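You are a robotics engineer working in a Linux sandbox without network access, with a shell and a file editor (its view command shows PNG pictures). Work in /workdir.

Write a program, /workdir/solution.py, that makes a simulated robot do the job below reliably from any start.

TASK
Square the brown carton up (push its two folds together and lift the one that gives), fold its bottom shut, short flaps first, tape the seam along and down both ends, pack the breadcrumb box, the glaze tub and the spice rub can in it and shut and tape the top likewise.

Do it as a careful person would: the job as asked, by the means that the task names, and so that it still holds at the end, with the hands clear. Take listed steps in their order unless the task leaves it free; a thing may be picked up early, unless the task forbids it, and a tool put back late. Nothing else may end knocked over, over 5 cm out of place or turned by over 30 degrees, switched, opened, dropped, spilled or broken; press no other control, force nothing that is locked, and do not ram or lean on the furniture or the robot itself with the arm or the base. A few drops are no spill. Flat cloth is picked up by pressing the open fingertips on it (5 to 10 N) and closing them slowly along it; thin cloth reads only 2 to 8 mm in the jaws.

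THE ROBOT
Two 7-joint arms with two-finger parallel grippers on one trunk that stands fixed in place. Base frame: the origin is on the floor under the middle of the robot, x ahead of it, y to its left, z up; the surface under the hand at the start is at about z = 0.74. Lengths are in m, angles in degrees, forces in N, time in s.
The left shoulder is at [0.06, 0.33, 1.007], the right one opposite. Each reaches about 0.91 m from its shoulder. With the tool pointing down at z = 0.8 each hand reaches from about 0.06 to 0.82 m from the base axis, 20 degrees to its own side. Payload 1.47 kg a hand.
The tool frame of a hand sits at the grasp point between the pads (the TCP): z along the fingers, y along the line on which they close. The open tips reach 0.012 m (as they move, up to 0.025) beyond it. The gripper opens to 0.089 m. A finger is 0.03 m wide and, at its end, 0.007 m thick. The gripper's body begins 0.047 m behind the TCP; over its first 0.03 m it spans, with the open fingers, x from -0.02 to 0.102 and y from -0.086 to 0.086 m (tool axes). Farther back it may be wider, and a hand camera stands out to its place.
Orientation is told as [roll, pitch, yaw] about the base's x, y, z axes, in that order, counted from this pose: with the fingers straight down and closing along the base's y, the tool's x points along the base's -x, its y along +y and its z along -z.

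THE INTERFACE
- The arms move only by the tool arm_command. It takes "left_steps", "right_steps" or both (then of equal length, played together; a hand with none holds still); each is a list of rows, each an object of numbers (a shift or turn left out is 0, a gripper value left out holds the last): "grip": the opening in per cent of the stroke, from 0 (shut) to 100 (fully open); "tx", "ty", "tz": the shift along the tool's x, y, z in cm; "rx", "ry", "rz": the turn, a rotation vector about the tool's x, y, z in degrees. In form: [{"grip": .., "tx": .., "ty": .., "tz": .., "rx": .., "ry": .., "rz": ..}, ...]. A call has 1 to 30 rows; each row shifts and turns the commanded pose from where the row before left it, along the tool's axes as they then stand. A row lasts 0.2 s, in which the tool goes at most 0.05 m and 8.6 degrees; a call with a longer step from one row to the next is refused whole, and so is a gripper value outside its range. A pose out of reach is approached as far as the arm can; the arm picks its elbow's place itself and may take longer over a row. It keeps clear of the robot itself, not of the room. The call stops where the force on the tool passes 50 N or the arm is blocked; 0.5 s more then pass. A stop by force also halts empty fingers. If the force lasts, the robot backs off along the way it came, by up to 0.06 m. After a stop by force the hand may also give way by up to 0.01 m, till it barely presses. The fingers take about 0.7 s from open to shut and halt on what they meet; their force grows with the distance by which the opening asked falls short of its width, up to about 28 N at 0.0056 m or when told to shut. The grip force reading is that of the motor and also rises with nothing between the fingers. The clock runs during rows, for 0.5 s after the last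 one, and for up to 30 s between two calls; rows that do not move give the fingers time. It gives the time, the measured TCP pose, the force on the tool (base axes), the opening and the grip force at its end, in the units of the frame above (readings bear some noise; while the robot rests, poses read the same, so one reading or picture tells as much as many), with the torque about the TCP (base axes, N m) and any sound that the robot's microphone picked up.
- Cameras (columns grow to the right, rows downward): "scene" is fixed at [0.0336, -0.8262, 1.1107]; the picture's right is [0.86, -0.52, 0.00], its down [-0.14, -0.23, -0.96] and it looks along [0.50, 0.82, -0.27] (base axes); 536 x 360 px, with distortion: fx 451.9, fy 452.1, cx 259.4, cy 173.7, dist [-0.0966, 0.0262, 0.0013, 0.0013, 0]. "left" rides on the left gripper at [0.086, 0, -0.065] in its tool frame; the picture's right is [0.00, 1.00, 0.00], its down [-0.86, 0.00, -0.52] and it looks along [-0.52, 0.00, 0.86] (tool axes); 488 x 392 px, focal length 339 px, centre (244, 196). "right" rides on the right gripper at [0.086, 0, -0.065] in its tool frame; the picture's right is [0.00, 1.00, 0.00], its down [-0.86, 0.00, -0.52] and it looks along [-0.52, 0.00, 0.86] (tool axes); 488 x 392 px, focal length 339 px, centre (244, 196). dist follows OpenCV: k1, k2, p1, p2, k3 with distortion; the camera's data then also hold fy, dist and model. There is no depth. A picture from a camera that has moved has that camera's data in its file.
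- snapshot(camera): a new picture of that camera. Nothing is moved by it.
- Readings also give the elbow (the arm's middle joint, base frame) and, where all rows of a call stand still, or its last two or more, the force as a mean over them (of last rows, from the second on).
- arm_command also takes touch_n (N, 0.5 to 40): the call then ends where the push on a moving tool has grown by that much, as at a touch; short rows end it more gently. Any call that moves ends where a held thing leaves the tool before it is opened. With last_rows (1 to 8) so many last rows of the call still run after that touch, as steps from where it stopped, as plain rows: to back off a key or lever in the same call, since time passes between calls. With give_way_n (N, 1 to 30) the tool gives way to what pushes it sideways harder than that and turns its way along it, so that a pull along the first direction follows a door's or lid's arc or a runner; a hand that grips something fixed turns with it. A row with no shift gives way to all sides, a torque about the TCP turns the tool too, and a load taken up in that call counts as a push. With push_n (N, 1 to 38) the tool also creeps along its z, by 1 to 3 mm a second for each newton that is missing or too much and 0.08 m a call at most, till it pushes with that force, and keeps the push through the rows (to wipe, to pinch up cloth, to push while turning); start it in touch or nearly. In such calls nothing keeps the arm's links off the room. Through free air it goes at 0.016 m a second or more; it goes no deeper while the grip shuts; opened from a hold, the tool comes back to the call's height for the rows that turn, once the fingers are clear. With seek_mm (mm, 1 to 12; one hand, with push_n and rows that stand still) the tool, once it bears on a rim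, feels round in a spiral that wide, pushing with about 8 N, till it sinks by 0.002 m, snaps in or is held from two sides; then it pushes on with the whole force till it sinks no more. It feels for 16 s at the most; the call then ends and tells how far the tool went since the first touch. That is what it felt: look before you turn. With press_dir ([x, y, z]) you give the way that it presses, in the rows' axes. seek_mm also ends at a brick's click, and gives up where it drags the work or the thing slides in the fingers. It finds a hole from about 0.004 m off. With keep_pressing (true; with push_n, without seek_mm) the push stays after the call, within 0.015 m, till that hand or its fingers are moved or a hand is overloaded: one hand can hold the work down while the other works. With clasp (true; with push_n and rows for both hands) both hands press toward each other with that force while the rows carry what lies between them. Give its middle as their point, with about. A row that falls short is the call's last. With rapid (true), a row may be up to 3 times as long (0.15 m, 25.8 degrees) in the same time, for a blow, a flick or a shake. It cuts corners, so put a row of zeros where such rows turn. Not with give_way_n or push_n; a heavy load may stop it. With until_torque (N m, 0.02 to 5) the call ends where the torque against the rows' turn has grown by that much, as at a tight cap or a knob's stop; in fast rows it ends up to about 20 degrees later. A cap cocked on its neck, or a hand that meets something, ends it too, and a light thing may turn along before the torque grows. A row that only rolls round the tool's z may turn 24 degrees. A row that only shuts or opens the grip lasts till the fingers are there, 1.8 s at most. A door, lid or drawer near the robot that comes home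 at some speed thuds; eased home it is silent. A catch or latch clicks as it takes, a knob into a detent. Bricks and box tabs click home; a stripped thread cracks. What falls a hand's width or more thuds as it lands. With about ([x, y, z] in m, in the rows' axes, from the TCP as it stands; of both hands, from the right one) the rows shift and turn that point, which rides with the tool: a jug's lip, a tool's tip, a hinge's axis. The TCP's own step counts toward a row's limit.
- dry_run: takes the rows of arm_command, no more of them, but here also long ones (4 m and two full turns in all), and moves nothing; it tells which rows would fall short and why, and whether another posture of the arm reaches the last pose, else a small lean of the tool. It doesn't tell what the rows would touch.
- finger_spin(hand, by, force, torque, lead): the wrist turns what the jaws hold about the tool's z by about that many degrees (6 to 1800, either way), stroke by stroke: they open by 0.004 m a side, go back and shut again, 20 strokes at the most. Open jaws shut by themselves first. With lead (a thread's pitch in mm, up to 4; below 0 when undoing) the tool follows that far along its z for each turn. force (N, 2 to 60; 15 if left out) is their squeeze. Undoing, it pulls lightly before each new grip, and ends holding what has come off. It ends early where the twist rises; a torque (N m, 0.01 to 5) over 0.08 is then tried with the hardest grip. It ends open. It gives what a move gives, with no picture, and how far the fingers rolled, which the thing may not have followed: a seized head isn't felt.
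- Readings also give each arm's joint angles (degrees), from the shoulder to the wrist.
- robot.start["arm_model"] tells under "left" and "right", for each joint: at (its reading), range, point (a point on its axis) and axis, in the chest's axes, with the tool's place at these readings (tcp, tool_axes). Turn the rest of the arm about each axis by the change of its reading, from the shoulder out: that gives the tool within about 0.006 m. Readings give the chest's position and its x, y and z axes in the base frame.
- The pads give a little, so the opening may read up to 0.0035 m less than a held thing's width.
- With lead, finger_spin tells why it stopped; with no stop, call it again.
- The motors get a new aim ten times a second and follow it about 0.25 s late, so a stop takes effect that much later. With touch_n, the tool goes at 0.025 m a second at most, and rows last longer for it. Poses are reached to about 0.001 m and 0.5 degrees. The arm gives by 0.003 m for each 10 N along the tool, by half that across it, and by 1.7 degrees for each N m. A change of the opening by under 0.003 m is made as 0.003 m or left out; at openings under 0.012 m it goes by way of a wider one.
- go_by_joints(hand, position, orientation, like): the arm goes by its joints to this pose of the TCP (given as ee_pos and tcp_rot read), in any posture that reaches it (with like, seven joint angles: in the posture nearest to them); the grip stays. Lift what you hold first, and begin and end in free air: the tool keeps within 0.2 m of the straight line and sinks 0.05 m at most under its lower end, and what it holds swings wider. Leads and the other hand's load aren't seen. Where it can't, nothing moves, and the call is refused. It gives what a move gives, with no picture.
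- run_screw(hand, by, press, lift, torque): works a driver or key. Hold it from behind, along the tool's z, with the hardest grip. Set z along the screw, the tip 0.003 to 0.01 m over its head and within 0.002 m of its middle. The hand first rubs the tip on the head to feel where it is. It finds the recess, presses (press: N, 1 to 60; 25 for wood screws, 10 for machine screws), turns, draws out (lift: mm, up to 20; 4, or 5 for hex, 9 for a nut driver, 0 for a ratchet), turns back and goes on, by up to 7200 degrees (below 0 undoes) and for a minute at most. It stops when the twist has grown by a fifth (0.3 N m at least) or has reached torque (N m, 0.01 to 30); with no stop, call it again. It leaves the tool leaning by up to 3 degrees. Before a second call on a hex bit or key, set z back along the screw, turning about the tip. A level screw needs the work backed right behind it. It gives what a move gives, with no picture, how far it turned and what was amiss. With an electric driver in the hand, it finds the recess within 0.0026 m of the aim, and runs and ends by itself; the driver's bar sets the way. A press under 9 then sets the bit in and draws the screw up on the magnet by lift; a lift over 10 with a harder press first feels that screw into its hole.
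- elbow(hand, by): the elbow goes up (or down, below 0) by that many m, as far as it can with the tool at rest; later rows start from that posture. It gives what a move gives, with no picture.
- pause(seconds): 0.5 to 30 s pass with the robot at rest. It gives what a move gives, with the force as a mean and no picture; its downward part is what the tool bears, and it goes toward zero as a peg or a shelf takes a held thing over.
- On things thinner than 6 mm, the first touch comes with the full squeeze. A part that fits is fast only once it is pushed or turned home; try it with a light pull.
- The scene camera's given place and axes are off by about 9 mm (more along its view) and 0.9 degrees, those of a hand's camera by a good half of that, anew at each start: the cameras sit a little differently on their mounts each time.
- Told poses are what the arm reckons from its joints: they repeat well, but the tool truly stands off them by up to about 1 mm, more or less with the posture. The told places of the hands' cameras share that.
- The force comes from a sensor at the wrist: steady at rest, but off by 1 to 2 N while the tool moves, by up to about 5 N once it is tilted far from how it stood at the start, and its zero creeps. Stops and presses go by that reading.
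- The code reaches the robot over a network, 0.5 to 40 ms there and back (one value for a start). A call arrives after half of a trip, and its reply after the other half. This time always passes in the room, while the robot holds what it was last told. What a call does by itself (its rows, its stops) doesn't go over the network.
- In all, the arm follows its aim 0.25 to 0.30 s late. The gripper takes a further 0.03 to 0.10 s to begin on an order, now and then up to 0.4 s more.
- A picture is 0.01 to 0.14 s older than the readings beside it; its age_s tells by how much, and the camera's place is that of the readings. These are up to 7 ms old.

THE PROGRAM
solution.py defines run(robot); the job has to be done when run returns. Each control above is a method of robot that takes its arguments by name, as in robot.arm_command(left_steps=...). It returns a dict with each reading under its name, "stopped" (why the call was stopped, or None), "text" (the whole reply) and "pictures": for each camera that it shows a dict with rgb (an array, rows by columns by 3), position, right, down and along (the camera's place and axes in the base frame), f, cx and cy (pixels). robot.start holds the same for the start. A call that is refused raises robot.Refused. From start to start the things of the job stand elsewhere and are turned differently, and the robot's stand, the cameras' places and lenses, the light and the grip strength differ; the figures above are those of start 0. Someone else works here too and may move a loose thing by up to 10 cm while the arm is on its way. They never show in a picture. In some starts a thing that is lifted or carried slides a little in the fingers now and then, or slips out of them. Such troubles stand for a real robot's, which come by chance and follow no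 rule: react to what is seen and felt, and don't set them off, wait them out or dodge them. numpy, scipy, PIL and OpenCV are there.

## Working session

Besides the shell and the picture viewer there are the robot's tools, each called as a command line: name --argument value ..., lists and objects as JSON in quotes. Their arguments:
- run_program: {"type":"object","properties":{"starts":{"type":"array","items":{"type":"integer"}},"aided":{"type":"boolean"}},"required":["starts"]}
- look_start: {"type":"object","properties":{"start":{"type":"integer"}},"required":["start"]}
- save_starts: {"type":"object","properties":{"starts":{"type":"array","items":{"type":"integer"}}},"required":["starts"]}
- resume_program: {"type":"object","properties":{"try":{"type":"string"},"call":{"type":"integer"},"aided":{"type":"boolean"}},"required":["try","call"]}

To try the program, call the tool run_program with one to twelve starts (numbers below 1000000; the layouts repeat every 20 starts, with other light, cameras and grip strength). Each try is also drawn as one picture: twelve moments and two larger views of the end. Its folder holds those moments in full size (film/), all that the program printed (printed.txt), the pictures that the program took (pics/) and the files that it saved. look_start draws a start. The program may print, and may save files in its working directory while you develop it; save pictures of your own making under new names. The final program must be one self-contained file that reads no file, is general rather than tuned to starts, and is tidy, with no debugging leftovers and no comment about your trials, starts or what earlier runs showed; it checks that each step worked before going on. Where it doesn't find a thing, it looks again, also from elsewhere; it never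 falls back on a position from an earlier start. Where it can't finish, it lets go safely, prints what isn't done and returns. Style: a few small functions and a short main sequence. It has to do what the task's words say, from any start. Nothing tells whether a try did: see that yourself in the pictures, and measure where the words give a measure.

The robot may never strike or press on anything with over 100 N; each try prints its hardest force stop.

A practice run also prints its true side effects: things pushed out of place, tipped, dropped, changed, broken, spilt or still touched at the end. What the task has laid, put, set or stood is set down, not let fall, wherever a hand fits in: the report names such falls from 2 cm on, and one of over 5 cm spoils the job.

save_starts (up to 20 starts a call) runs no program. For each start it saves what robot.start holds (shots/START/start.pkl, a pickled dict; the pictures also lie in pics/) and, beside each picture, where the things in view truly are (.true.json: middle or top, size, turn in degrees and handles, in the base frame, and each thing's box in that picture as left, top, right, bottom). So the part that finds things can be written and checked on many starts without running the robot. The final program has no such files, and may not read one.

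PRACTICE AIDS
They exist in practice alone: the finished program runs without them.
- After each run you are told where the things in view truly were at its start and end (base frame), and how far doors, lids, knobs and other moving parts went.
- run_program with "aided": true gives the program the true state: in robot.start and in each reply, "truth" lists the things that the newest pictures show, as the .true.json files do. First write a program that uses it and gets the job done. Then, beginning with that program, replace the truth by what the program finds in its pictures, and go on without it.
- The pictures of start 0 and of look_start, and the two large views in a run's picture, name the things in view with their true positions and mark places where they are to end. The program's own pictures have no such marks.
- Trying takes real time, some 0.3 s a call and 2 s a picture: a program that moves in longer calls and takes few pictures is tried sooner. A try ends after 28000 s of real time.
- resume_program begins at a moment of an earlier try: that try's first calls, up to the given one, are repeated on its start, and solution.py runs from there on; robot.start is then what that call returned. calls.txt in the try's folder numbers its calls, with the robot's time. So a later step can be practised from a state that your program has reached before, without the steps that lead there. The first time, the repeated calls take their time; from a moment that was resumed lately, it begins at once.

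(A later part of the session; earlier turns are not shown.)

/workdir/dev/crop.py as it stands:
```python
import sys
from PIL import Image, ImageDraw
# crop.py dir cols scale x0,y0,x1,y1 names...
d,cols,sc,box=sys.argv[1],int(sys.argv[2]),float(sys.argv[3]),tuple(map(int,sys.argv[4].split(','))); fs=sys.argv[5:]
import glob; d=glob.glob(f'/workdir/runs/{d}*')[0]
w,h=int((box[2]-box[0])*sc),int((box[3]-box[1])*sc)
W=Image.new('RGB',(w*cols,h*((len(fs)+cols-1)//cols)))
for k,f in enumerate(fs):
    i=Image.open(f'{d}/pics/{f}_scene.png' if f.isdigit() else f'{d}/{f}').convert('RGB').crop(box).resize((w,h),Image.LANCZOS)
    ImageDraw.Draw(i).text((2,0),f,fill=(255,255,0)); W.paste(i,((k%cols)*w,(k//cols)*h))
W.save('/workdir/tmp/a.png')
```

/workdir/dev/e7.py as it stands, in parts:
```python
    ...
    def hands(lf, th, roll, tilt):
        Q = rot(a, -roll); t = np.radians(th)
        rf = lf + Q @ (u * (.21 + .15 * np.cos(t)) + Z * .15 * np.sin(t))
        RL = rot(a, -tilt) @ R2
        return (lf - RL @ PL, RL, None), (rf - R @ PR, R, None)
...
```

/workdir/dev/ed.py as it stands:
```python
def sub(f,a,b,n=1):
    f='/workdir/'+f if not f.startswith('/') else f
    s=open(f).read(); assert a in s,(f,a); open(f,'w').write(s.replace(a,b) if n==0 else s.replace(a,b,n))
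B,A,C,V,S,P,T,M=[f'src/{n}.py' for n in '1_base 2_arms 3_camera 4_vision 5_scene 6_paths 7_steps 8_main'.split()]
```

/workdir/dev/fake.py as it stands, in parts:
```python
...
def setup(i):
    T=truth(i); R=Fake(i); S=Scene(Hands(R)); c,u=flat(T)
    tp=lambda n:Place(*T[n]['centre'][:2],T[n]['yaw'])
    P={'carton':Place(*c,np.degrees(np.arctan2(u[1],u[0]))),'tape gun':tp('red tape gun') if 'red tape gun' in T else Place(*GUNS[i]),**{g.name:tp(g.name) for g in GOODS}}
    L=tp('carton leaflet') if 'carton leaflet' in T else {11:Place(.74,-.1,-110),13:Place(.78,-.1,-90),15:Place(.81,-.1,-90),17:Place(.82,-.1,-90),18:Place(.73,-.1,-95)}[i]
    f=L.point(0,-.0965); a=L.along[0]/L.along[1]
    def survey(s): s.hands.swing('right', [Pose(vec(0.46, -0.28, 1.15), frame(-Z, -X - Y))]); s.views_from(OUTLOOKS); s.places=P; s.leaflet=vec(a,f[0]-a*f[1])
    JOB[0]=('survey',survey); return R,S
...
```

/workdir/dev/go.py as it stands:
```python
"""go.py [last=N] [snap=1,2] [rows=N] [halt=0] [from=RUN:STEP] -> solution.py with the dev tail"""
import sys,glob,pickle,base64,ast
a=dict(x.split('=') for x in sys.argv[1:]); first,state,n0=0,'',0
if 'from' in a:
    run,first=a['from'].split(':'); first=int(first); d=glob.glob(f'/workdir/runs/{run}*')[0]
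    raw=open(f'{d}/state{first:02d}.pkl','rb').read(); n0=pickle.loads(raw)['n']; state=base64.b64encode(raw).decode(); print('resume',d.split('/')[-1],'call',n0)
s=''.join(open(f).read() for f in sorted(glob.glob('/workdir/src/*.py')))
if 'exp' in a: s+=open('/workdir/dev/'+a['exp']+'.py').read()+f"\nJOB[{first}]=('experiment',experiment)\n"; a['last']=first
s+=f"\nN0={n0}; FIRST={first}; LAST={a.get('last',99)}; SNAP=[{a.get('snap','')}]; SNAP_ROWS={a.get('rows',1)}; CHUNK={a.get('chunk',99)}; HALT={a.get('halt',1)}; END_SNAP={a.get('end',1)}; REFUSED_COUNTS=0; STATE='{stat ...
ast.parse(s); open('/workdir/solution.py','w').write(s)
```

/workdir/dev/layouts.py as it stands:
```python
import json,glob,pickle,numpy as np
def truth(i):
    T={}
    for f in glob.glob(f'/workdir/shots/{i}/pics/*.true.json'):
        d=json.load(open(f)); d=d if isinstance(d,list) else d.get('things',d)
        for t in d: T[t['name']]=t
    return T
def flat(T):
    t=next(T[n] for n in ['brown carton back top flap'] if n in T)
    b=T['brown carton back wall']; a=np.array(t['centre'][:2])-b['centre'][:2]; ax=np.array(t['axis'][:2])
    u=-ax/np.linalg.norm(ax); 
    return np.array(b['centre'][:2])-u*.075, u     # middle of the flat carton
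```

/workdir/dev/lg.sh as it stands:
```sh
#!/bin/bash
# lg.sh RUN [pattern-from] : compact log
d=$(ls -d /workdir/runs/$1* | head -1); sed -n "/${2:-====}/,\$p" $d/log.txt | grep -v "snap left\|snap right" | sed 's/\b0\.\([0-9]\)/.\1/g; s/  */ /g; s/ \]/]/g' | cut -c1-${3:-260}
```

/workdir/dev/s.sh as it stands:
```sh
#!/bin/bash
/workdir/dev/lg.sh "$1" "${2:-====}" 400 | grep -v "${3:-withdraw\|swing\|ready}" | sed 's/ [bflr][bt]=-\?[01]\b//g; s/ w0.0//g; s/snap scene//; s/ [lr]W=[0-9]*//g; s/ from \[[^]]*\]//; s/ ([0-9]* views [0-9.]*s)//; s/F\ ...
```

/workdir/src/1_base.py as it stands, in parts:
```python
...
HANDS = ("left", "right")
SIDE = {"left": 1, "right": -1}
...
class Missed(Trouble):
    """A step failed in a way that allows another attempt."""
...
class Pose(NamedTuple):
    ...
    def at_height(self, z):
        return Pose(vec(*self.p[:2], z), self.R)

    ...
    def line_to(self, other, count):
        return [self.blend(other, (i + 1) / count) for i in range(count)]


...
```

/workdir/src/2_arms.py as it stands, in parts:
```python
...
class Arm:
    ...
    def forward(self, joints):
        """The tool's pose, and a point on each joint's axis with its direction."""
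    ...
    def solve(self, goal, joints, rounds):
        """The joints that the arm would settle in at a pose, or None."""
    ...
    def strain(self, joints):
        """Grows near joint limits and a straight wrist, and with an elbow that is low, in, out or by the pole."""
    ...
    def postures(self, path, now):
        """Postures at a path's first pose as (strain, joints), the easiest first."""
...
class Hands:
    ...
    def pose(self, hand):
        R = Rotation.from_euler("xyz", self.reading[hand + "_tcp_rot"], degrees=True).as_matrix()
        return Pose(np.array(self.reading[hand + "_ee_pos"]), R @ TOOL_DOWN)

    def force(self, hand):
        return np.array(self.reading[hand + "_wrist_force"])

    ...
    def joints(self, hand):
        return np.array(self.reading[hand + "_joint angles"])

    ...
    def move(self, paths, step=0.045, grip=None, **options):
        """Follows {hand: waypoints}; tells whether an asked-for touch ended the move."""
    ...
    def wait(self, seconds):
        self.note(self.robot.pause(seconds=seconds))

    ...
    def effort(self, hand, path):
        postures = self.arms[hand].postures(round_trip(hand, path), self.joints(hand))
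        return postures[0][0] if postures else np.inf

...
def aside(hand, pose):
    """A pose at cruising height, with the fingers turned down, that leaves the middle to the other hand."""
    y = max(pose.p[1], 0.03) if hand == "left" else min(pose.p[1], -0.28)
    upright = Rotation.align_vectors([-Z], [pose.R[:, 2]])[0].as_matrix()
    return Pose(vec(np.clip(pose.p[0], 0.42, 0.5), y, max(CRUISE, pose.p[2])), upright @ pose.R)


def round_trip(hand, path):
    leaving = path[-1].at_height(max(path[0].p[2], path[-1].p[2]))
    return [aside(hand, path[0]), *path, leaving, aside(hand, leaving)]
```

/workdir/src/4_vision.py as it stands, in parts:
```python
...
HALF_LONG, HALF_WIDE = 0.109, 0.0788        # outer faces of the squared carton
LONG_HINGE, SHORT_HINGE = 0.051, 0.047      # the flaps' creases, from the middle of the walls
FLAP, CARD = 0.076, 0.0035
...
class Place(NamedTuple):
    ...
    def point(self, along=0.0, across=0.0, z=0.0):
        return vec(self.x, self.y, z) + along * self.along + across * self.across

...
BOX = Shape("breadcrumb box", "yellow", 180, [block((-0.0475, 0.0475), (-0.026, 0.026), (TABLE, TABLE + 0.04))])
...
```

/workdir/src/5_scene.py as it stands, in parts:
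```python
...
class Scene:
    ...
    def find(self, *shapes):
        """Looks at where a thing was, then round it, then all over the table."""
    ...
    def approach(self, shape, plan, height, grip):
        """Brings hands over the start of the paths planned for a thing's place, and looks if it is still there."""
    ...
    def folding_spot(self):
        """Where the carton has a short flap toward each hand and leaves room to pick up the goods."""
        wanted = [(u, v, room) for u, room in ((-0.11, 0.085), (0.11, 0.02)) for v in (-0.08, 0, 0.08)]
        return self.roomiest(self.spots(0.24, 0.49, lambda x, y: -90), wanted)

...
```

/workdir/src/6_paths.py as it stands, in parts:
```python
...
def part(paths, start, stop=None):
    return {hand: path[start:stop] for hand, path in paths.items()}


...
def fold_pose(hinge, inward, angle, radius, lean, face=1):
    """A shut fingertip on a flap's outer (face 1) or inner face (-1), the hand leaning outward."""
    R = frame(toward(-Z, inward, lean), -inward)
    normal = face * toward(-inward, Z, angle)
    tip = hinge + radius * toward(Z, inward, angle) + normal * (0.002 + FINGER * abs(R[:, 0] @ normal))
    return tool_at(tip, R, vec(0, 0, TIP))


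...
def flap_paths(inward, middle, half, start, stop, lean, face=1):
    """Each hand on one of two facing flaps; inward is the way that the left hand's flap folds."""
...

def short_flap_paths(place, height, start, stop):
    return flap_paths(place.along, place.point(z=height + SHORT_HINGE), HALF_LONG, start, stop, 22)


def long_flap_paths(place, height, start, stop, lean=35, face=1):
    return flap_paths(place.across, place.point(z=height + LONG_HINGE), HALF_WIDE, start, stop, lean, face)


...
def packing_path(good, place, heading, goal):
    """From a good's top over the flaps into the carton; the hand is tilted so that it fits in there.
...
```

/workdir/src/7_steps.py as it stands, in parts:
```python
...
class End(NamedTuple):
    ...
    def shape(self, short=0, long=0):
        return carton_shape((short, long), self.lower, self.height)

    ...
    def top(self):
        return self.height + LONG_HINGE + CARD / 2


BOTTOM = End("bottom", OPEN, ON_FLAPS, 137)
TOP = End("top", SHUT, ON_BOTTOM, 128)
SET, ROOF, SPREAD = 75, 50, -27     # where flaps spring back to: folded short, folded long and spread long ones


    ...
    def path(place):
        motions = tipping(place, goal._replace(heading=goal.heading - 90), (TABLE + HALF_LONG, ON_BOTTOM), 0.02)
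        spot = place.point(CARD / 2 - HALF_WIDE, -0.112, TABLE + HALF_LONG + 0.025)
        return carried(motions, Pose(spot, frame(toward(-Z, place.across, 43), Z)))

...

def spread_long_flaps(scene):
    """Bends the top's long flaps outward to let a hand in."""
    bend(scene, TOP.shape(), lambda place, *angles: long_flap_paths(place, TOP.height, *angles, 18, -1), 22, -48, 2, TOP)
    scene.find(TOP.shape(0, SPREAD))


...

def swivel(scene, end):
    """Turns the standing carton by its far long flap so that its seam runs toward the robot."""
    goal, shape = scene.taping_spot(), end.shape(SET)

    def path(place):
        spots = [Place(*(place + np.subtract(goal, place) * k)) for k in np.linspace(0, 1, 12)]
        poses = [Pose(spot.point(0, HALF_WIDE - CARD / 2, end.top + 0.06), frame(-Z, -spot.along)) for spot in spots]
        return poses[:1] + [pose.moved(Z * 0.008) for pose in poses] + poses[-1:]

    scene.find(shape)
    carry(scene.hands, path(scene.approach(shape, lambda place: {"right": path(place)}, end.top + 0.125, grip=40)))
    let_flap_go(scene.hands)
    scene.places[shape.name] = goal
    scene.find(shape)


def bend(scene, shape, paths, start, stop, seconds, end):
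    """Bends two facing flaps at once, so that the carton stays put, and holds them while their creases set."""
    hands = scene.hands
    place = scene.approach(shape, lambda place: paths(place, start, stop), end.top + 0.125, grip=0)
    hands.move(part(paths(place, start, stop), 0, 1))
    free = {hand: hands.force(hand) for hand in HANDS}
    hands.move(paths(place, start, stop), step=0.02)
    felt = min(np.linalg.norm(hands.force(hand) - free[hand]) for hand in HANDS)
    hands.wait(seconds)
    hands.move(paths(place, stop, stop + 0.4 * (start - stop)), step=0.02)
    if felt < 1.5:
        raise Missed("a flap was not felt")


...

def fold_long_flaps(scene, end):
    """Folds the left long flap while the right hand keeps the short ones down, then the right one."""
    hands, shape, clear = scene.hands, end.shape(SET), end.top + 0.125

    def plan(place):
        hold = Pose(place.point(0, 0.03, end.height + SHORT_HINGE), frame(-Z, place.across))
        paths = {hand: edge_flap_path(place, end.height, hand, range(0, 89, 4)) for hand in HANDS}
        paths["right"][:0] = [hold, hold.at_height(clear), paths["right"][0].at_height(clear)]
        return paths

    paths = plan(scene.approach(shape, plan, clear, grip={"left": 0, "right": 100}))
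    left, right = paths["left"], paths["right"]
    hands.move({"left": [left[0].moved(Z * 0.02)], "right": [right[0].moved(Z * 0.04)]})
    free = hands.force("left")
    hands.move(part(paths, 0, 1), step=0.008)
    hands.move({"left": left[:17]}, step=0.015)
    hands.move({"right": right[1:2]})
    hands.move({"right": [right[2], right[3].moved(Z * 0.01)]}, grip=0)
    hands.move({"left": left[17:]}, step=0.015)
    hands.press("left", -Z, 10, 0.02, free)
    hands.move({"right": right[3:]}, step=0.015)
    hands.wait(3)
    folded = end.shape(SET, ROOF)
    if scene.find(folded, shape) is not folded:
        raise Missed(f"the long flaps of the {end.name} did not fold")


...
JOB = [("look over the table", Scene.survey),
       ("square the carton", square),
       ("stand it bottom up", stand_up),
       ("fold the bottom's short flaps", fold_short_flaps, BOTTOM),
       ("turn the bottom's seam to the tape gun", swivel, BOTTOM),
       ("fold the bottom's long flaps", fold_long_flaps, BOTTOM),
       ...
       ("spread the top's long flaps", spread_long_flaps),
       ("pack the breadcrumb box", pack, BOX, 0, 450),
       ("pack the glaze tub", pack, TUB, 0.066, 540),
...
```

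```bash
cd /workdir; dev/s.sh 041 "==== 7" "withdraw\|swing\|ready" 220; ls runs/041_start0/pics | grep scene.png | tr '\n' ' '; python3 dev/crop.py 041 6 0.85 80,60,400,330 $(ls runs/041_start0/pics | grep scene.png | tail -n +2 | cut -d_ -f1); cat tmp/fake.txt
```

```text
==== 7 lay the carton over (after call 260)
 FIT#1 lay_over>tumble>approach carton[0/1] .68 [ .399 -.116 -161.153] TRUE mid=[ .402 -.121 .866] yaw=-157.0 tilt=90 bb=90 bW=92 fb=90 rb=90
267 333.6 lay_over>tumble l3 r3 |L [.351 -.003 .87] w48.8 |R [.447 -.24 .867] w48.8
268 335.8 lay_over>tumble l4 r4 |L [.358 -.021 .869] w48.8 |R [.441 -.222 .867] w48.8
269 mid=[ .402 -.121 .866] yaw=-157.0 tilt=90 bb=90 bW=92 fb=90 rb=90
270 336.6 lay_over>tumble l1 r1 |L [.36 -.023 .869] w48.8 |R [.439 -.219 .867] w48.8
271 337.3 lay_over>tumble l1 r1 |L [.36 -.023 .869] F[-.3 2.6 0.] w48.8 |R [.439 -.219 .867] F[.8 -2.3 -.2] w48.8
272 340.3 lay_over>tumble l12 r12 clasp=True push_n=5 |L [.412 -.027 .914] F[-.1 4.1 -.4] w49.3 |R [.437 -.236 .912] F[.3 -3.9 .2] w48.8
273 mid=[ .425 -.131 .909] yaw=-171.0 tilt=91 bb=90 bW=93 fb=90
274 341.9 lay_over>tumble l5 r5 clasp=True push_n=5 |L [.435 -.03 .851] F[.9 4.5 1.] w49.3 |R [.432 -.241 .85] F[-1.1 -5.5 2.] w49.3
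275 mid=[ .432 -.135 .849] yaw=-90.0 tilt=92 bb=90 bW=93 fb=90
276 343.3 lay_over>tumble l4 r4 |L [.433 -.004 .851] w48.8 |R [.432 -.267 .85] w48.8
277 mid=[ .431 -.135 .849] yaw=-90.0 tilt=93 bb=90 bW=92 fb=90
 FIT#2 lay_over>find>identify carton[0/1] .88 [ .432 -.136 -88.85] TRUE mid=[ .431 -.135 .849] yaw=-90.0 tilt=93 bb=90 bW=92 fb=90
 FIT#3 lay_over>find>identify carton[0/1] .86 [ .359 -.138 -267.398] TRUE mid=[ .431 -.135 .849] yaw=-90.0 tilt=93 bb=90 bW=92 fb=90
284 mid=[ .431 -.135 .849] yaw=-90.0 tilt=93 bb=90 bW=92 fb=90
==== 8 stand it top up (after call 284)
 FIT#4 open_upward>approach carton[0/1] .96 [ .433 -.139 -90.215] TRUE mid=[ .431 -.135 .849] yaw=-90.0 tilt=93 bb=90 bW=92 fb=90 lb=90
289 361.1 open_upward>carry r3 |L [.42 .03 1.177] w48.8 |R [.293 -.062 .903] w35.6
290 362.4 open_upward>carry r3 |L [.42 .03 1.177] w48.8 |R [.321 -.061 .874] w35.6
291 363.6 open_upward>carry>take>grip r1 |L [.42 .03 1.177] w48.8 |R [.321 -.061 .874] w3.5
292 366.6 open_upward>carry r12 |L [.42 .03 1.177] w48.8 |R [.371 -.026 .968] w3.5
293 mid=[ .407 -.128 .877] yaw=-26.0 tilt=91 bb=90 bW=92 fb=90 lb=90
294 369.6 open_upward>carry r12 |L [.42 .029 1.177] w48.8 |R [.444 -.086 .954] w3.5
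295 mid=[ .376 -.118 .834] yaw=-72.0 tilt=92 bb=90 bW=92 fb=90 ft=-2 lb=90
296 371.2 open_upward>carry r5 |L [.42 .03 1.177] w48.8 |R [.436 -.135 .925] w3.5
297 mid=[ .361 -.114 .806] yaw=-90.0 tilt=92 bb=90 bW=92 fb=90 ft=-2 lb=90
298 372.6 open_upward>carry r4 |L [.42 .03 1.177] w48.8 |R [.438 -.135 .908] F[-.8 .1 4.7] w3.5
299 mid=[ .361 -.114 .792] yaw=-90.0 tilt=90 bb=90 bW=92 fb=90 lb=90
300 374.2 open_upward>let_flap_go>release>grip r1 |L [.42 .03 1.177] w48.8 |R [.438 -.135 .908] w36.1
301 375.3 open_upward>let_flap_go r2 |L [.42 .029 1.177] w48.8 |R [.437 -.172 .939] w36.1
 FIT#5 open_upward>find>identify carton[0/2] .94 [ .361 -.114 -89.258] TRUE mid=[ .361 -.114 .792] yaw=-90.0 tilt=90 bW=92 lb=90 rb=90
308 mid=[ .361 -.114 .792] yaw=-90.0 tilt=90 bW=92 lb=90 rb=90
==== 9 spread the top's long flaps (after call 308)
 FIT#6 spread_long_flaps>bend>approach carton[0/1] .64 [ .355 -.11 -90.301] TRUE mid=[ .361 -.114 .792] yaw=-90.0 tilt=90 bb=90 bW=92
315 395.8 spread_long_flaps>bend l2 r2 |L [.308 -.115 .91] |R [.413 -.113 .911] 
316 398.8 spread_long_flaps>bend l12 r12 |L [.256 -.115 .918] F[6.7 1.1 1.8] |R [.467 -.111 .917] F[-5.7 .6 2.1]
317 mid=[ .349 -.114 .792] yaw=-90.0 tilt=90 bb=90 bt=-27 bW=92 ft=-48
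318 399.6 spread_long_flaps>bend l1 r1 |L [.251 -.116 .916] F[5.7 .3 2.3] |R [.473 -.111 .914] F[-4.8 .3 2.5]
319 402.1 spread_long_flaps>bend>wait seconds=2 |L [.251 -.116 .916] F[5.5 .4 2.4] |R [.473 -.111 .914] F[-4.3 .3 2.3]
320 403.9 spread_long_flaps>bend l6 r6 |L [.275 -.115 .922] |R [.448 -.113 .923] 
321 mid=[ .347 -.114 .792] yaw=-90.0 tilt=90 bb=90 bt=-14 bW=92 ft=-31
 FIT#7 spread_long_flaps>find>identify carton[0/1] .86 [ .345 -.114 -90.426] TRUE mid=[ .348 -.114 .792] yaw=-90.0 tilt=90 bt=-14 bW=92 ft=-28 lb=90 rb=90
 FIT#8 spread_long_flaps>find>identify carton[0/1] .86 [ .345 -.114 -90.12] TRUE mid=[ .348 -.114 .792] yaw=-90.0 tilt=90 bt=-14 bW=92 ft=-28 lb=90 rb=90
329 mid=[ .348 -.114 .792] yaw=-90.0 tilt=90 bt=-14 bW=92 ft=-28 lb=90 rb=90
301_scene.png 310_scene.png 314_scene.png 316_scene.png 318_scene.png 325_scene.png 334_scene.png 336_scene.png 338_scene.png 340_scene.png 349_scene.png 358_scene.png 362_scene.png 370_scene.png  0
   0l 9 rows views_from:42>withdraw:219>move:164 p=[0.42 0.2  1.05] q=[  25  -20   -4  123   -1   77 -159] elbow y=0.35 z=1.30 out=0.448 S=0.39 -0.11 F=0.37 -0.11 W=0.40 -0.11 -163
   10l 9 rows pack:236>move:164 p=[0.24 0.15 0.79] q=[ 16 -31  55 178  47  18  11] elbow y=0.32 z=1.27 out=0.360 t=592
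 1
   0l 8 rows views_from:42>withdraw:219>move:164 p=[0.39 0.25 1.08] q=[  44  -29  -22  123  -11   84 -155] elbow y=0.41 z=1.29 out=0.503 S=0.44 -0.17 F=0.41 -0.13 W=0.44 -0.11 -167 t=590
 2
   0l 13 rows views_from:42>withdraw:219>move:164 p=[0.48 0.23 1.05] q=[  32   -9  -17  113   -3   76 -164] elbow y=0.34 z=1.30 out=0.437 S=0.38 -0.11 F=0.36 -0.12 W=0.39 -0.11 -163 t=575
 3
   0l 8 rows views_from:42>withdraw:219>move:164 p=[0.41 0.22 1.08] q=[  24  -22   -5  120   -2   82 -160] elbow y=0.36 z=1.30 out=0.454 S=0.48 -0.11 F=0.46 -0.13 W=0.49 -0.11 -172 t=572
 4
   0l 7 rows views_from:42>withdraw:219>move:164 p=[0.47 0.44 1.01] q=[-22 -11   7 121   1  69 164] elbow y=0.32 z=1.30 out=0.419 S=0.48 -0.11 F=0.46 -0.11 W=0.49 -0.11 -171
     [pack the breadcrumb box: the left arm has no posture for its next path]
   11l 8 rows pack:235>approach:90>ready:249>withdraw:219 p=[0.47 0.44 0.97] q=[-22  -9   7 126   1  63 164] elbow y=0.33 z=1.30 out=0.422 t=556
 5 S=0.42 -0.16 F=0.40 -0.14 W=0.43 -0.11 -166 t=583
 6
   0l 13 rows views_from:42>withdraw:219>move:164 p=[0.47 0.21 1.04] q=[  35  -10  -17  115   -3   75 -162] elbow y=0.34 z=1.30 out=0.439 S=0.44 -0.11 F=0.42 -0.12 W=0.45 -0.11 -168 t=566
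 7
   0l 16 rows views_from:42>withdraw:219>move:164 p=[0.45 0.35 1.05] q=[  44  -22  -39  120  -14   78 -170] elbow y=0.40 z=1.29 out=0.499 S=0.37 -0.11 F=0.35 -0.11 W=0.38 -0.11 -161 t=580
 8 S=0.40 -0.11 F=0.38 -0.11 W=0.41 -0.11 -164
   7l 6 rows lay_over:113>find:79>views_from:42>withdraw:219 p=[ 0.45 -0.    0.98] q=[ -7  32  27  97  51  92 125] elbow y=0.33 z=1.23 out=0.423 t=590
 9
   0l 16 rows views_from:42>withdraw:219>move:164 p=[0.5  0.26 1.08] q=[  23   -7  -12  105   -1   81 -169] elbow y=0.33 z=1.30 out=0.432 S=0.46 -0.13 F=0.43 -0.14 W=0.47 -0.11 -170 t=587
10 S=0.37 -0.11 F=0.35 -0.11 W=0.38 -0.11 -161
   7l 7 rows lay_over:113>find:79>views_from:42>withdraw:219 p=[ 0.42 -0.    0.98] q=[ -9  27  29 106  53  90 122] elbow y=0.33 z=1.25 out=0.424
     [pack the breadcrumb box: the left arm has no posture for its next path]
   11l 11 rows pack:236>move:164 p=[0.41 0.37 0.79] q=[-26  -1  23 152 -23  30 -72] elbow y=0.33 z=1.30 out=0.429 t=570
11 S=0.41 -0.11 F=0.39 -0.11 W=0.42 -0.11 -166 t=581
12
   0l 8 rows views_from:42>withdraw:219>move:164 p=[0.43 0.18 1.05] q=[  39  -17  -14  119   -4   77 -154] elbow y=0.36 z=1.30 out=0.452 S=0.52 -0.15 F=0.49 -0.12 W=0.49 -0.11 -172 t=573
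13
   0l 9 rows views_from:42>withdraw:219>move:164 p=[0.44 0.16 1.04] q=[  40  -13  -13  118   -3   74 -152] elbow y=0.35 z=1.30 out=0.438 S=0.46 -0.19 F=0.44 -0.16 W=0.47 -0.13 -172
   2l 7 rows stand_up:104>find:79>views_from:42>withdraw:219 p=[0.47 0.   0.91] q=[-12  34  34 103  43  76 111] elbow y=0.34 z=1.23 out=0.434 t=578
14
   0l 8 rows views_from:42>withdraw:219>move:164 p=[0.38 0.27 1.08] q=[  36  -32  -18  126   -9   85 -159] elbow y=0.41 z=1.28 out=0.501 S=0.42 -0.11 F=0.40 -0.11 W=0.43 -0.11 -166 t=574
15
   0l 7 rows views_from:42>withdraw:219>move:164 p=[0.41 0.21 1.05] q=[  52  -25  -27  124  -11   79 -151] elbow y=0.41 z=1.29 out=0.495 S=0.49 -0.11 F=0.47 -0.13 W=0.49 -0.11 -172 t=574
16
   0l 9 rows views_from:42>withdraw:219>move:164 p=[0.4  0.23 1.08] q=[  25  -24   -7  121   -3   82 -161] elbow y=0.37 z=1.30 out=0.460 S=0.41 -0.11 F=0.39 -0.13 W=0.42 -0.11 -165 t=569
17
   0l 8 rows views_from:42>withdraw:219>move:164 p=[0.36 0.28 1.08] q=[  53  -40  -30  127  -19   89 -150] elbow y=0.47 z=1.26 out=0.553 S=0.50 -0.11 F=0.48 -0.11 W=0.49 -0.11 -172 t=553
18
   0l 8 rows views_from:42>withdraw:219>move:164 p=[0.41 0.21 1.08] q=[  26  -20   -5  118   -2   81 -159] elbow y=0.36 z=1.30 out=0.450 S=0.41 -0.12 F=0.39 -0.12 W=0.42 -0.11 -165 t=572
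19 S=0.48 -0.11 F=0.46 -0.11 W=0.49 -0.11 -172
   10l 6 rows pack:240>shift:192>move:164 p=[ 0.46 -0.11  0.79] q=[-76 -56 117 105  53  46  20] elbow y=0.07 z=1.15 out=0.107 t=581
```

View /workdir/tmp/a.png

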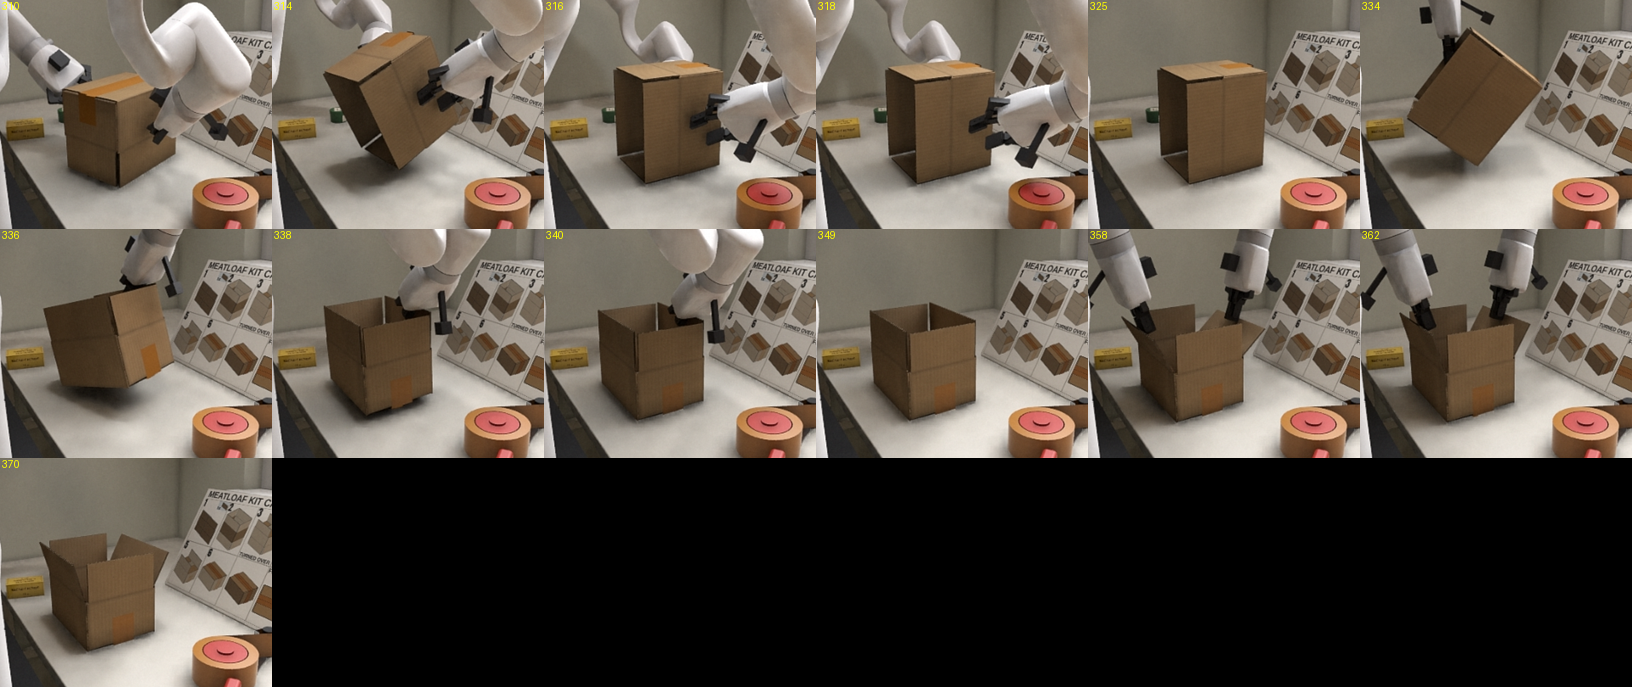

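```bash
cd /workdir
python3 - <<'E'
exec(open('/workdir/dev/ed.py').read())
s=open('/workdir/'+T).read()
a=s.index('def spread_long_flaps'); b=s.index('def swivel')
s=s[:a]+'''def bend(hands, paths, seconds):
    """Bends flaps along paths, holds them while their creases set and lets them spring back."""
    hands.move(part(paths, 0, 1))
    free = {hand: hands.force(hand) for hand in HANDS}
    hands.move(paths, step=0.02)
    felt = min(np.linalg.norm(hands.force(hand) - free[hand]) for hand in HANDS)
    hands.wait(seconds)
    hands.move({hand: path[::-1][:len(path) * 2 // 3 + 1] for hand, path in paths.items()}, step=0.02)
    if felt < 1.5:
        raise Missed("a flap was not felt")


def spread_long_flaps(scene):
    """Bends the top's long flaps outward to let a hand in, while a finger backs the opposite wall."""
    def paths(place, hand):
        return {**backing_paths(place, TOP.height), hand: long_flap_paths(place, TOP.height, 18, -50, 12, -1)[hand]}

    def plan(place):
        return {hand: paths(place, "left")[hand] + paths(place, "right")[hand] for hand in HANDS}

    place = scene.approach(TOP.shape(), plan, TOP.clear, grip=0)
    for hand in HANDS:
        bend(scene.hands, paths(place, hand), 2)
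    scene.find(TOP.shape(0, SPREAD))


def raise_long_flaps(scene):
    def plan(place):
        return long_flap_paths(place, TOP.height, SPREAD - 20, 16, 20)

    bend(scene.hands, plan(scene.approach(TOP.shape(0, SPREAD), plan, TOP.clear, grip=0)), 2)


def fold_short_flaps(scene, end):
    """Folds both at once, so that the carton stays put."""
    def plan(place):
        return flap_paths(place.along, place.point(z=end.height + SHORT_HINGE), HALF_LONG, -20, end.peak, 22)

    bend(scene.hands, plan(scene.approach(end.shape(), plan, end.clear, grip=0)), 3)


'''+s[b:]
a=s.index('def bend(scene'); b=s.index('def fold_long_flaps')
s=s[:a]+s[b:]
open('/workdir/'+T,'w').write(s)
sub(T,'''        return self.height + LONG_HINGE + CARD / 2
''','''        return self.height + LONG_HINGE + CARD / 2

    @property
    def clear(self):
        """A height at which the fingers pass over its upright flaps."""
        return self.top + 0.125
''')
sub(T,"path(place)}, end.top + 0.125, grip=40)","path(place)}, end.clear, grip=40)")
sub(T,"hands, shape, clear = scene.hands, end.shape(SET), end.top + 0.125","hands, shape = scene.hands, end.shape(SET)")
sub(T,'hold.at_height(clear), paths["right"][0].at_height(clear)]','hold.at_height(end.clear), paths["right"][0].at_height(end.clear)]')
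sub(T,"scene.approach(shape, plan, clear,","scene.approach(shape, plan, end.clear,")
sub(P,'''def short_flap_paths(place, height, start, stop):
    return flap_paths(place.along, place.point(z=height + SHORT_HINGE), HALF_LONG, start, stop, 22)


def long_flap_paths(place, height, start, stop, lean=35, face=1):
    return flap_paths(place.across, place.point(z=height + LONG_HINGE), HALF_WIDE, start, stop, lean, face)
''','''def long_flap_paths(place, height, start, stop, lean, face=1):
    return flap_paths(place.across, place.point(z=height + LONG_HINGE), HALF_WIDE, start, stop, lean, face)


def backing_paths(place, height):
    """Each hand's finger comes to rest inside a long wall, by its crease."""
    return {hand: [fold_pose(place.point(0, SIDE[hand] * (gap - HALF_WIDE + CARD / 2), height + LONG_HINGE),
                             place.across * SIDE[hand], 0, 0.008, 0, -1) for gap in (0.01, 0.01, 0)] for hand in HANDS}
''')
E
cat > dev/scan7.py <<'E'
import sys; sys.path.insert(0,'/workdir/dev')
from fake import *
def one(i):
    R,S=setup(i); JOB[0][1](S); c=S.folding_spot(); p=S.places[BOX.name]; o=f'{i} box {p.x:.2f} {p.y:.2f} {p.heading%180:.0f} carton {c.x:.2f} wall {S.hands.arms["left"].wall:.2f}:'
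    for cam in (180,360):
        for h in p.heading%180+np.array([0,180,360]):
            if 150<h<500:
                ps=packing_path(BOX,p,h,Place(c.x,c.y,cam)); o+=f'  {h:.0f}>{cam}: {S.hands.effort("left",[ps[1]]+ps):.0f}'
    return o
if __name__=='__main__':
    from multiprocessing import Pool
    for r in Pool(2).imap(one,range(20)): print(r,flush=True)
E
python3 dev/scan7.py
```

```text
0 box 0.25 0.15 167 carton 0.37 wall 0.45:  167>180: 6  347>180: 5  167>360: inf  347>360: 8
1 box 0.47 0.09 10 carton 0.41 wall 0.50:  190>180: 1  370>180: 0  190>360: 1  370>360: 0
2 box 0.27 0.13 66 carton 0.36 wall 0.43:  246>180: 1  426>180: 0  246>360: inf  426>360: 0
3 box 0.41 0.24 86 carton 0.46 wall 0.46:  266>180: 1  446>180: 0  266>360: 0  446>360: 0
4 box 0.52 0.40 174 carton 0.46 wall 0.42:  174>180: inf  354>180: inf  174>360: inf  354>360: inf
5 box 0.39 0.12 56 carton 0.40 wall 0.46:  236>180: 0  416>180: 0  236>360: 0  416>360: 0
6 box 0.47 0.24 173 carton 0.42 wall 0.43:  173>180: inf  353>180: 2  173>360: inf  353>360: 7
7 box 0.49 0.18 96 carton 0.35 wall 0.50:  276>180: 0  456>180: 0  276>360: 0  456>360: 0
8 box 0.50 0.17 166 carton 0.38 wall 0.42:  166>180: 10  346>180: 2  166>360: 10  346>360: 4
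9 box 0.36 0.12 74 carton 0.43 wall 0.43:  254>180: 0  434>180: 0  254>360: 0  434>360: 0
10 box 0.27 0.25 12 carton 0.35 wall 0.42:  192>180: 6  372>180: inf  192>360: inf  372>360: inf
11 box 0.32 0.18 2 carton 0.39 wall 0.54:  182>180: 1  362>180: 2  182>360: 1  362>360: 7
12 box 0.47 0.11 9 carton 0.49 wall 0.45:  189>180: 1  369>180: 1  189>360: 1  369>360: 0
13 box 0.42 0.08 53 carton 0.44 wall 0.44:  233>180: 1  413>180: 0  233>360: 0  413>360: 0
14 box 0.60 0.26 62 carton 0.40 wall 0.50:  242>180: 0  422>180: 0  242>360: 0  422>360: 0
15 box 0.34 0.10 179 carton 0.47 wall 0.50:  179>180: 1  359>180: 2  179>360: 1  359>360: 3
16 box 0.51 0.21 146 carton 0.39 wall 0.46:  326>180: 3  326>360: 3
17 box 0.51 0.35 175 carton 0.48 wall 0.55:  175>180: 14  355>180: 1  175>360: 13  355>360: 2
18 box 0.31 0.14 98 carton 0.39 wall 0.45:  278>180: 1  458>180: 0  278>360: 7  458>360: 0
19 box 0.54 0.36 10 carton 0.46 wall 0.42:  190>180: inf  370>180: 7  190>360: inf  370>360: 5
```

```bash
cd /workdir; cat > dev/scan8.py <<'E'
import sys; sys.path.insert(0,'/workdir/dev')
import fake
from fake import *
fake.MOST_STRAIN=200
for i,h,cam in ((4,354,180),(10,372,180),(10,192,180)):
    R,S=setup(i); JOB[0][1](S); c=S.folding_spot(); p=S.places[BOX.name]; A=S.hands.arms['left']
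    ps=packing_path(BOX,p,h,Place(c.x,c.y,cam)); path=round_trip('left',[ps[1]]+ps)
    s,q=A.postures(path,S.hands.joints('left'))[0]; print(i,h,s); P=path[0]
    for n,W in enumerate(path):
        for Q in P.line_to(W,6): q=A.solve(Q,q,20)
        P=W; _,pts,ax=A.forward(q)
        if n in (0,2,3,6,10,11,13): print(n,W.p.round(2),q.round(),pts[3].round(2),(pts[3]+.1*ax[3])[1].round(3),round(A.strain(q),1))
E
python3 dev/scan8.py
```

```text
4 354 16.00023210442749
0 [0.5  0.4  1.08] [-96. -28.  69. 104.  26.  87. -37.] [0.12 0.21 1.27] 0.291 0.0
2 [0.52 0.4  0.79] [-125.  -27.  119.  137.   62.   28.  -62.] [0.19 0.23 1.26] 0.322 1.2
3 [0.52 0.4  0.99] [-80. -27.  62. 128.  36.  57. -43.] [0.09 0.21 1.28] 0.296 0.0
6 [0.49 0.19 0.99] [-57. -18.  63. 122.  32.  66. -88.] [0.06 0.25 1.29] 0.345 0.0
10 [ 0.46 -0.11  0.99] [  11.   50.   63.   62.  -30.   96. -117.] [0.29 0.24 1.18] 0.272 0.0
11 [ 0.46 -0.11  0.81] [   7.   59.   57.   80.  -37.   74. -115.] [0.32 0.25 1.13] 0.302 0.4
13 [0.46 0.03 1.08] [ -33.   21.   84.   92.  -21.   86. -128.] [0.18 0.35 1.28] 0.406 0.5Traceback (most recent call last):
  File "/workdir/dev/scan8.py", line 8, in <module>
    s,q=A.postures(path,S.hands.joints('left'))[0]; print(i,h,s); P=path[0]
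        ~~~~~~~~~~~~~~~~~~~~~~~~~~~~~~~~~~~~~~~^^^
IndexError: list index out of range
```

```bash
cd /workdir; python3 - <<'E'
exec(open('/workdir/dev/ed.py').read())
sub(T,"BOX, 0, 450)","BOX, 0, 270)")
sub(A,'y = max(pose.p[1], 0.03) if hand == "left"','y = np.clip(pose.p[1], 0.03, 0.21) if hand == "left"')
E
(STEPS=0 V=1 LIM=6 python3 dev/fake.py 2>&1 | grep -v "^   0[lr]" | cut -c1-220 > tmp/fake.txt &) ; python3 dev/go.py from=041_start0:9 last=12 snap=9,10,11,12 rows=4 chunk=30
```

```text
resume 041_start0 call 308
```

resume_program --try "041_start0" --call 308 --aided true

```text
start 0: the program ran to its end; ended at 438 s after 34 calls; force stops 0; side effects: none; picture: runs/042_start0/film.png
truly, at the start (base frame, m): brown carton middle [0.364, -0.026, 0.742], turned -80.0 degrees; breadcrumb box middle [0.248, 0.148, 0.76], turned 167.0 degrees; brown carton inside top [0.32, -0.034, 0.818], turned -80.0 degrees; glaze tub middle [0.482, 0.167, 0.761], turned 135.0 degrees; spice rub can middle [0.387, 0.211, 0.758], turned 71.0 degrees; brown carton back top flap middle [0.477, -0.159, 0.751], turned to 0.0 degrees (shut 90.0, open 0.0); brown carton back wall middle [0.389, -0.174, 0.751], turned to 178.0 degrees (shut 90.0, open 0.0); brown carton right top flap middle [0.478, -0.189, 0.744], turned to -0.0 degrees (shut 90.0, open 0.0); brown carton right wall middle [0.395, -0.204, 0.744], turned to 2.0 degrees (shut 90.0, open 0.0); brown carton left top flap middle [0.443, 0.018, 0.748], turned to 0.0 degrees (shut 90.0, open 0.0); brown carton front top flap middle [0.452, -0.011, 0.742], turned to 0.0 degrees (shut 90.0, open 0.0); brown carton back bottom flap middle [0.302, -0.189, 0.751], turned to 0.0 degrees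 (shut 90.0, open 0.0); brown carton left wall middle [0.359, 0.004, 0.748], turned to 2.0 degrees (shut 90.0, open 0.0); brown carton right bottom flap middle [0.311, -0.218, 0.744], turned to -0.0 degrees (shut 90.0, open 0.0); carton leaflet middle [0.703, -0.194, 0.873], turned -90.0 degrees; brown carton front bottom flap middle [0.277, -0.041, 0.742], turned to 0.0 degrees (shut 90.0, open 0.0)
truly, at the end (base frame, m): brown carton middle [0.453, -0.108, 0.792], turned -89.0 degrees; breadcrumb box middle [0.248, 0.148, 0.76], turned 167.0 degrees; brown carton inside top [0.376, -0.109, 0.748], turned -89.0 degrees; glaze tub middle [0.482, 0.167, 0.761], turned 135.0 degrees; spice rub can middle [0.387, 0.211, 0.758], turned 71.0 degrees; brown carton left top flap middle [0.375, -0.005, 0.878], turned to 0.5 degrees (shut 90.0, open 0.0); brown carton left wall middle [0.375, -0.005, 0.793], turned to 87.5 degrees (shut 90.0, open 0.0); brown carton left bottom flap middle [0.376, -0.043, 0.746], turned to 89.9 degrees (shut 90.0, open 0.0); brown carton back top flap middle [0.287, -0.116, 0.88], turned to -19.2 degrees (shut 90.0, open 0.0); brown carton back wall middle [0.299, -0.116, 0.793], turned to 92.5 degrees (shut 90.0, open 0.0); brown carton right top flap middle [0.377, -0.219, 0.878], turned to -0.0 degrees (shut 90.0, open 0.0); brown carton back bottom flap middle [0.337, -0.116, 0.742], turned to 89.8 degrees (shut 90.0, open 0.0); brown carton front bottom flap middle [0.414, -0.108, 0.742], turned to 90.2 degrees (shut 90.0, open 0.0); brown carton front top flap middle [0.465, -0.108, 0.879], turned to -18.7 degrees (shut 90.0, open 0.0); brown carton right wall middle [0.377, -0.219, 0.793], turned to 87.5 degrees (shut 90.0, open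 0.0); red tape gun middle [0.406, -0.455, 0.769], turned 36.0 degrees
truly, parts that move: brown carton back top flap turns from 90 (shut) to 0 (open) degrees: 0 at the start, -39.4 to 0.8 on the way, -19.2 at the end; brown carton back wall turns from 90 (shut) to 0 (open) degrees: 178 at the start, 92.5 to 178 on the way, 92.5 at the end; brown carton right top flap turns from 90 (shut) to 0 (open) degrees: -0 at the start, -0 to -0 on the way, -0 at the end; brown carton right wall turns from 90 (shut) to 0 (open) degrees: 2 at the start, 2 to 87.5 on the way, 87.5 at the end; brown carton left top flap turns from 90 (shut) to 0 (open) degrees: 0 at the start, 0 to 0.5 on the way, 0.5 at the end; brown carton front top flap turns from 90 (shut) to 0 (open) degrees: 0 at the start, -38.8 to 0.2 on the way, -18.7 at the end; brown carton back bottom flap turns from 90 (shut) to 0 (open) degrees: 0 at the start, 0 to 90 on the way, 89.8 at the end; brown carton left wall turns from 90 (shut) to 0 (open) degrees: 2 at the start, 2 to 87.5 on the way, 87.5 at the end
!! 10 Trouble('the arm was stopped: stopped in row 1 (left hand): the arm was blocked (forearm on something outside); the commanded pose is now the measured
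```

```bash
cd /workdir; dev/s.sh 042 "==== 9" "withdraw" 300;  python3 dev/crop.py 042 5 1 0,40,330,330 $(ls runs/042_start0/pics | grep scene.png | tail -n +2 | cut -d_ -f1); cat tmp/fake.txt
```

```text
==== 9 spread the top's long flaps (after call 308)
310 390.1 spread_long_flaps>approach>ready>swing hand=left |L [.42 .03 1.08] w48.8 q[77 -2 -36 101 -2 81 -138] |R [.42 -.28 1.177] w36.1
311 392.2 spread_long_flaps>approach>ready>swing hand=right |L [.42 .03 1.08] w48.8 |R [.419 -.279 1.08] w36.1 q[63 -32 -41 119 -21 87 28]
312 393.8 spread_long_flaps>approach>ready l5 r5 |L [.317 -.103 .966] F[5.9 23.9 -1.1] |R [.41 -.122 .968] F[-5.7 -23.6 1.3]
 FIT#1 spread_long_flaps>approach carton[0/1] .90 [ .359 -.113 -89.723] TRUE mid=[ .361 -.114 .792] yaw=-90.0 tilt=90 bb=90 bW=92 fb=90 lb=90 rb=90
315 396.4 spread_long_flaps>bend l3 r3 |L [.308 -.114 .923] |R [.41 -.114 .877] left hand out of reach, approached as far as the arm can: row 3 (row 3: the arm would meet the other arm; short by .011 m and .0 degrees)
316 399.6 spread_long_flaps>bend l13 r13 |L [.249 -.114 .923] F[5.5 1.1 1.3] |R [.418 -.113 .876] F[-5.9 .4 2.6]
317 mid=[ .358 -.113 .792] yaw=-90.0 tilt=90 bb=90 bt=-39 bW=92 fb=90 lb=90 rb=90
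318 402.1 spread_long_flaps>bend>wait seconds=2 |L [.249 -.114 .923] F[5. 1. 1.2] |R [.418 -.113 .876] F[-5.9 .3 2.5]
319 404.5 spread_long_flaps>bend l9 r9 |L [.29 -.114 .931] |R [.411 -.114 .876] 
320 mid=[ .353 -.113 .792] yaw=-89.0 tilt=90 bb=90 bt=-19 bW=92 fb=90 lb=90 rb=90
321 405.5 spread_long_flaps>bend l2 r2 |L [.309 -.114 .887] |R [.413 -.115 .912] 
322 408.7 spread_long_flaps>bend l13 r13 |L [.303 -.114 .889] F[5.6 .1 1.7] |R [.471 -.112 .912] F[-6.9 .2 2.4]
323 mid=[ .371 -.112 .794] yaw=-89.0 tilt=89 bb=90 bt=-25 bW=92 fb=90 ft=-38 lb=90 rb=90
324 411.2 spread_long_flaps>bend>wait seconds=2 |L [.303 -.114 .888] F[5.4 0. 1.6] |R [.471 -.112 .911] F[-6.8 .1 1.8]
325 413.6 spread_long_flaps>bend l9 r9 |L [.309 -.114 .887] |R [.43 -.113 .92] 
326 mid=[ .376 -.112 .793] yaw=-89.0 tilt=90 bb=90 bt=-19 bW=92 fb=90 ft=-19 lb=90 rb=90
328 419.1 spread_long_flaps>find>views_from>swing hand=left |L [.364 .025 1.134] q[29 -14 12 105 6 82 -21] |R [.431 -.281 1.08] 
329 422.2 spread_long_flaps>find>views_from>swing hand=left |L [.309 .019 1.177] q[-14 -39 50 105 12 86 96] |R [.431 -.281 1.08] 
332 426.5 spread_long_flaps>find>views_from>swing hand=right |L [.418 .029 1.177] |R [.308 -.246 1.177] q[20 -53 7 129 -10 86 86]
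 FIT#2 spread_long_flaps>find>identify carton[0/1] .88 [ .374 -.113 -87.807] TRUE mid=[ .376 -.112 .792] yaw=-89.0 tilt=90 bt=-19 bW=92 ft=-19 lb=90 rb=90
 FIT#3 spread_long_flaps>find>identify carton[0/1] .88 [ .374 -.112 -88.21] TRUE mid=[ .376 -.112 .792] yaw=-89.0 tilt=90 bt=-19 bW=92 ft=-19 lb=90 rb=90
334 mid=[ .376 -.112 .792] yaw=-89.0 tilt=90 bt=-19 bW=92 ft=-19 lb=90 rb=90
==== 10 pack the breadcrumb box (after call 334)
336 434.1 pack>approach>ready>swing hand=left |L [.42 .149 1.08] q[-41 -29 53 113 23 86 -6] |R [.42 -.28 1.177] 
337 436.8 pack>approach>ready l7 |L [.237 .149 .871] w75.2 |R [.419 -.28 1.177] 
 FIT#4 pack>approach breadcrumb box[0/1] .97 [ .245 .148 -13.198] TRUE [.248, .148, .76] yaw=167.0 tilt=0
339 437.8 pack l5 |L [.239 .15 .871] w75.2 |R [.42 -.28 1.177] STOP stopped in row 1 (left hand): the arm was blocked (forearm on something outside); the commanded pose is now the measured one the left forearm leant on something, up to 43 N
340 mid=[ .376 -.112 .792] yaw=-89.0 tilt=90 bb=90 bt=-19 bW=92 fb=90 ft=-19 lb=90 rb=90
!!!! Trouble('the arm was stopped: stopped in row 1 (left hand): the arm was blocked (forearm on something outside); the commanded pose is now the measured one') 
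341 mid=[ .376 -.112 .792] yaw=-89.0 tilt=90 bb=90 bt=-19 bW=92 fb=90 ft=-19 lb=90 rb=90
342 mid=[ .376 -.112 .792] yaw=-89.0 tilt=90 bb=90 bt=-19 bW=92 fb=90 ft=-19 lb=90 rb=90
 0
 1
 2
 3
multiprocessing.pool.RemoteTraceback: 
"""
Traceback (most recent call last):
  File "/workdir/dev/fake.py", line 63, in one
    if n==0: o+=' S=%.2f %.2f F=%.2f %.2f W=%.2f %.2f %.0f'%(*S.squaring_spot()[:2],*S.folding_spot()[:2],*S.taping_spot())
                                                              ~~~~~~~~~~~~~~~^^
  File "/workdir/src/5_scene.py", line 120, in squaring_spot
    return self.roomiest(self.spots(0.22, 0.52, lambda x, y: -90), wanted)
                         ~~~~~~~~~~^^^^^^^^^^^^^^^^^^^^^^^^^^^^^^
  File "/workdir/src/5_scene.py", line 114, in spots
    spots = [(min(farthest, np.polyval(self.leaflet, y) - gap), y) for y in ys]
                            ~~~~~~~~~~^^^^^^^^^^^^^^^^^
TypeError: iteration over a 0-d array
"""

The above exception was the direct cause of the following exception:

Traceback (most recent call last):
  File "/workdir/dev/fake.py", line 67, in <module>
    for r in Pool(2).imap(one,[int(a) for a in sys.argv[1:]] or range(20)): print(r,flush=True)
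             ~~~~~~~~~~~~^^^^^^^^^^^^^^^^^^^^^^^^^^^^^^^^^^^^^^^^^^^^^^^^^
TypeError: iteration over a 0-d array
```

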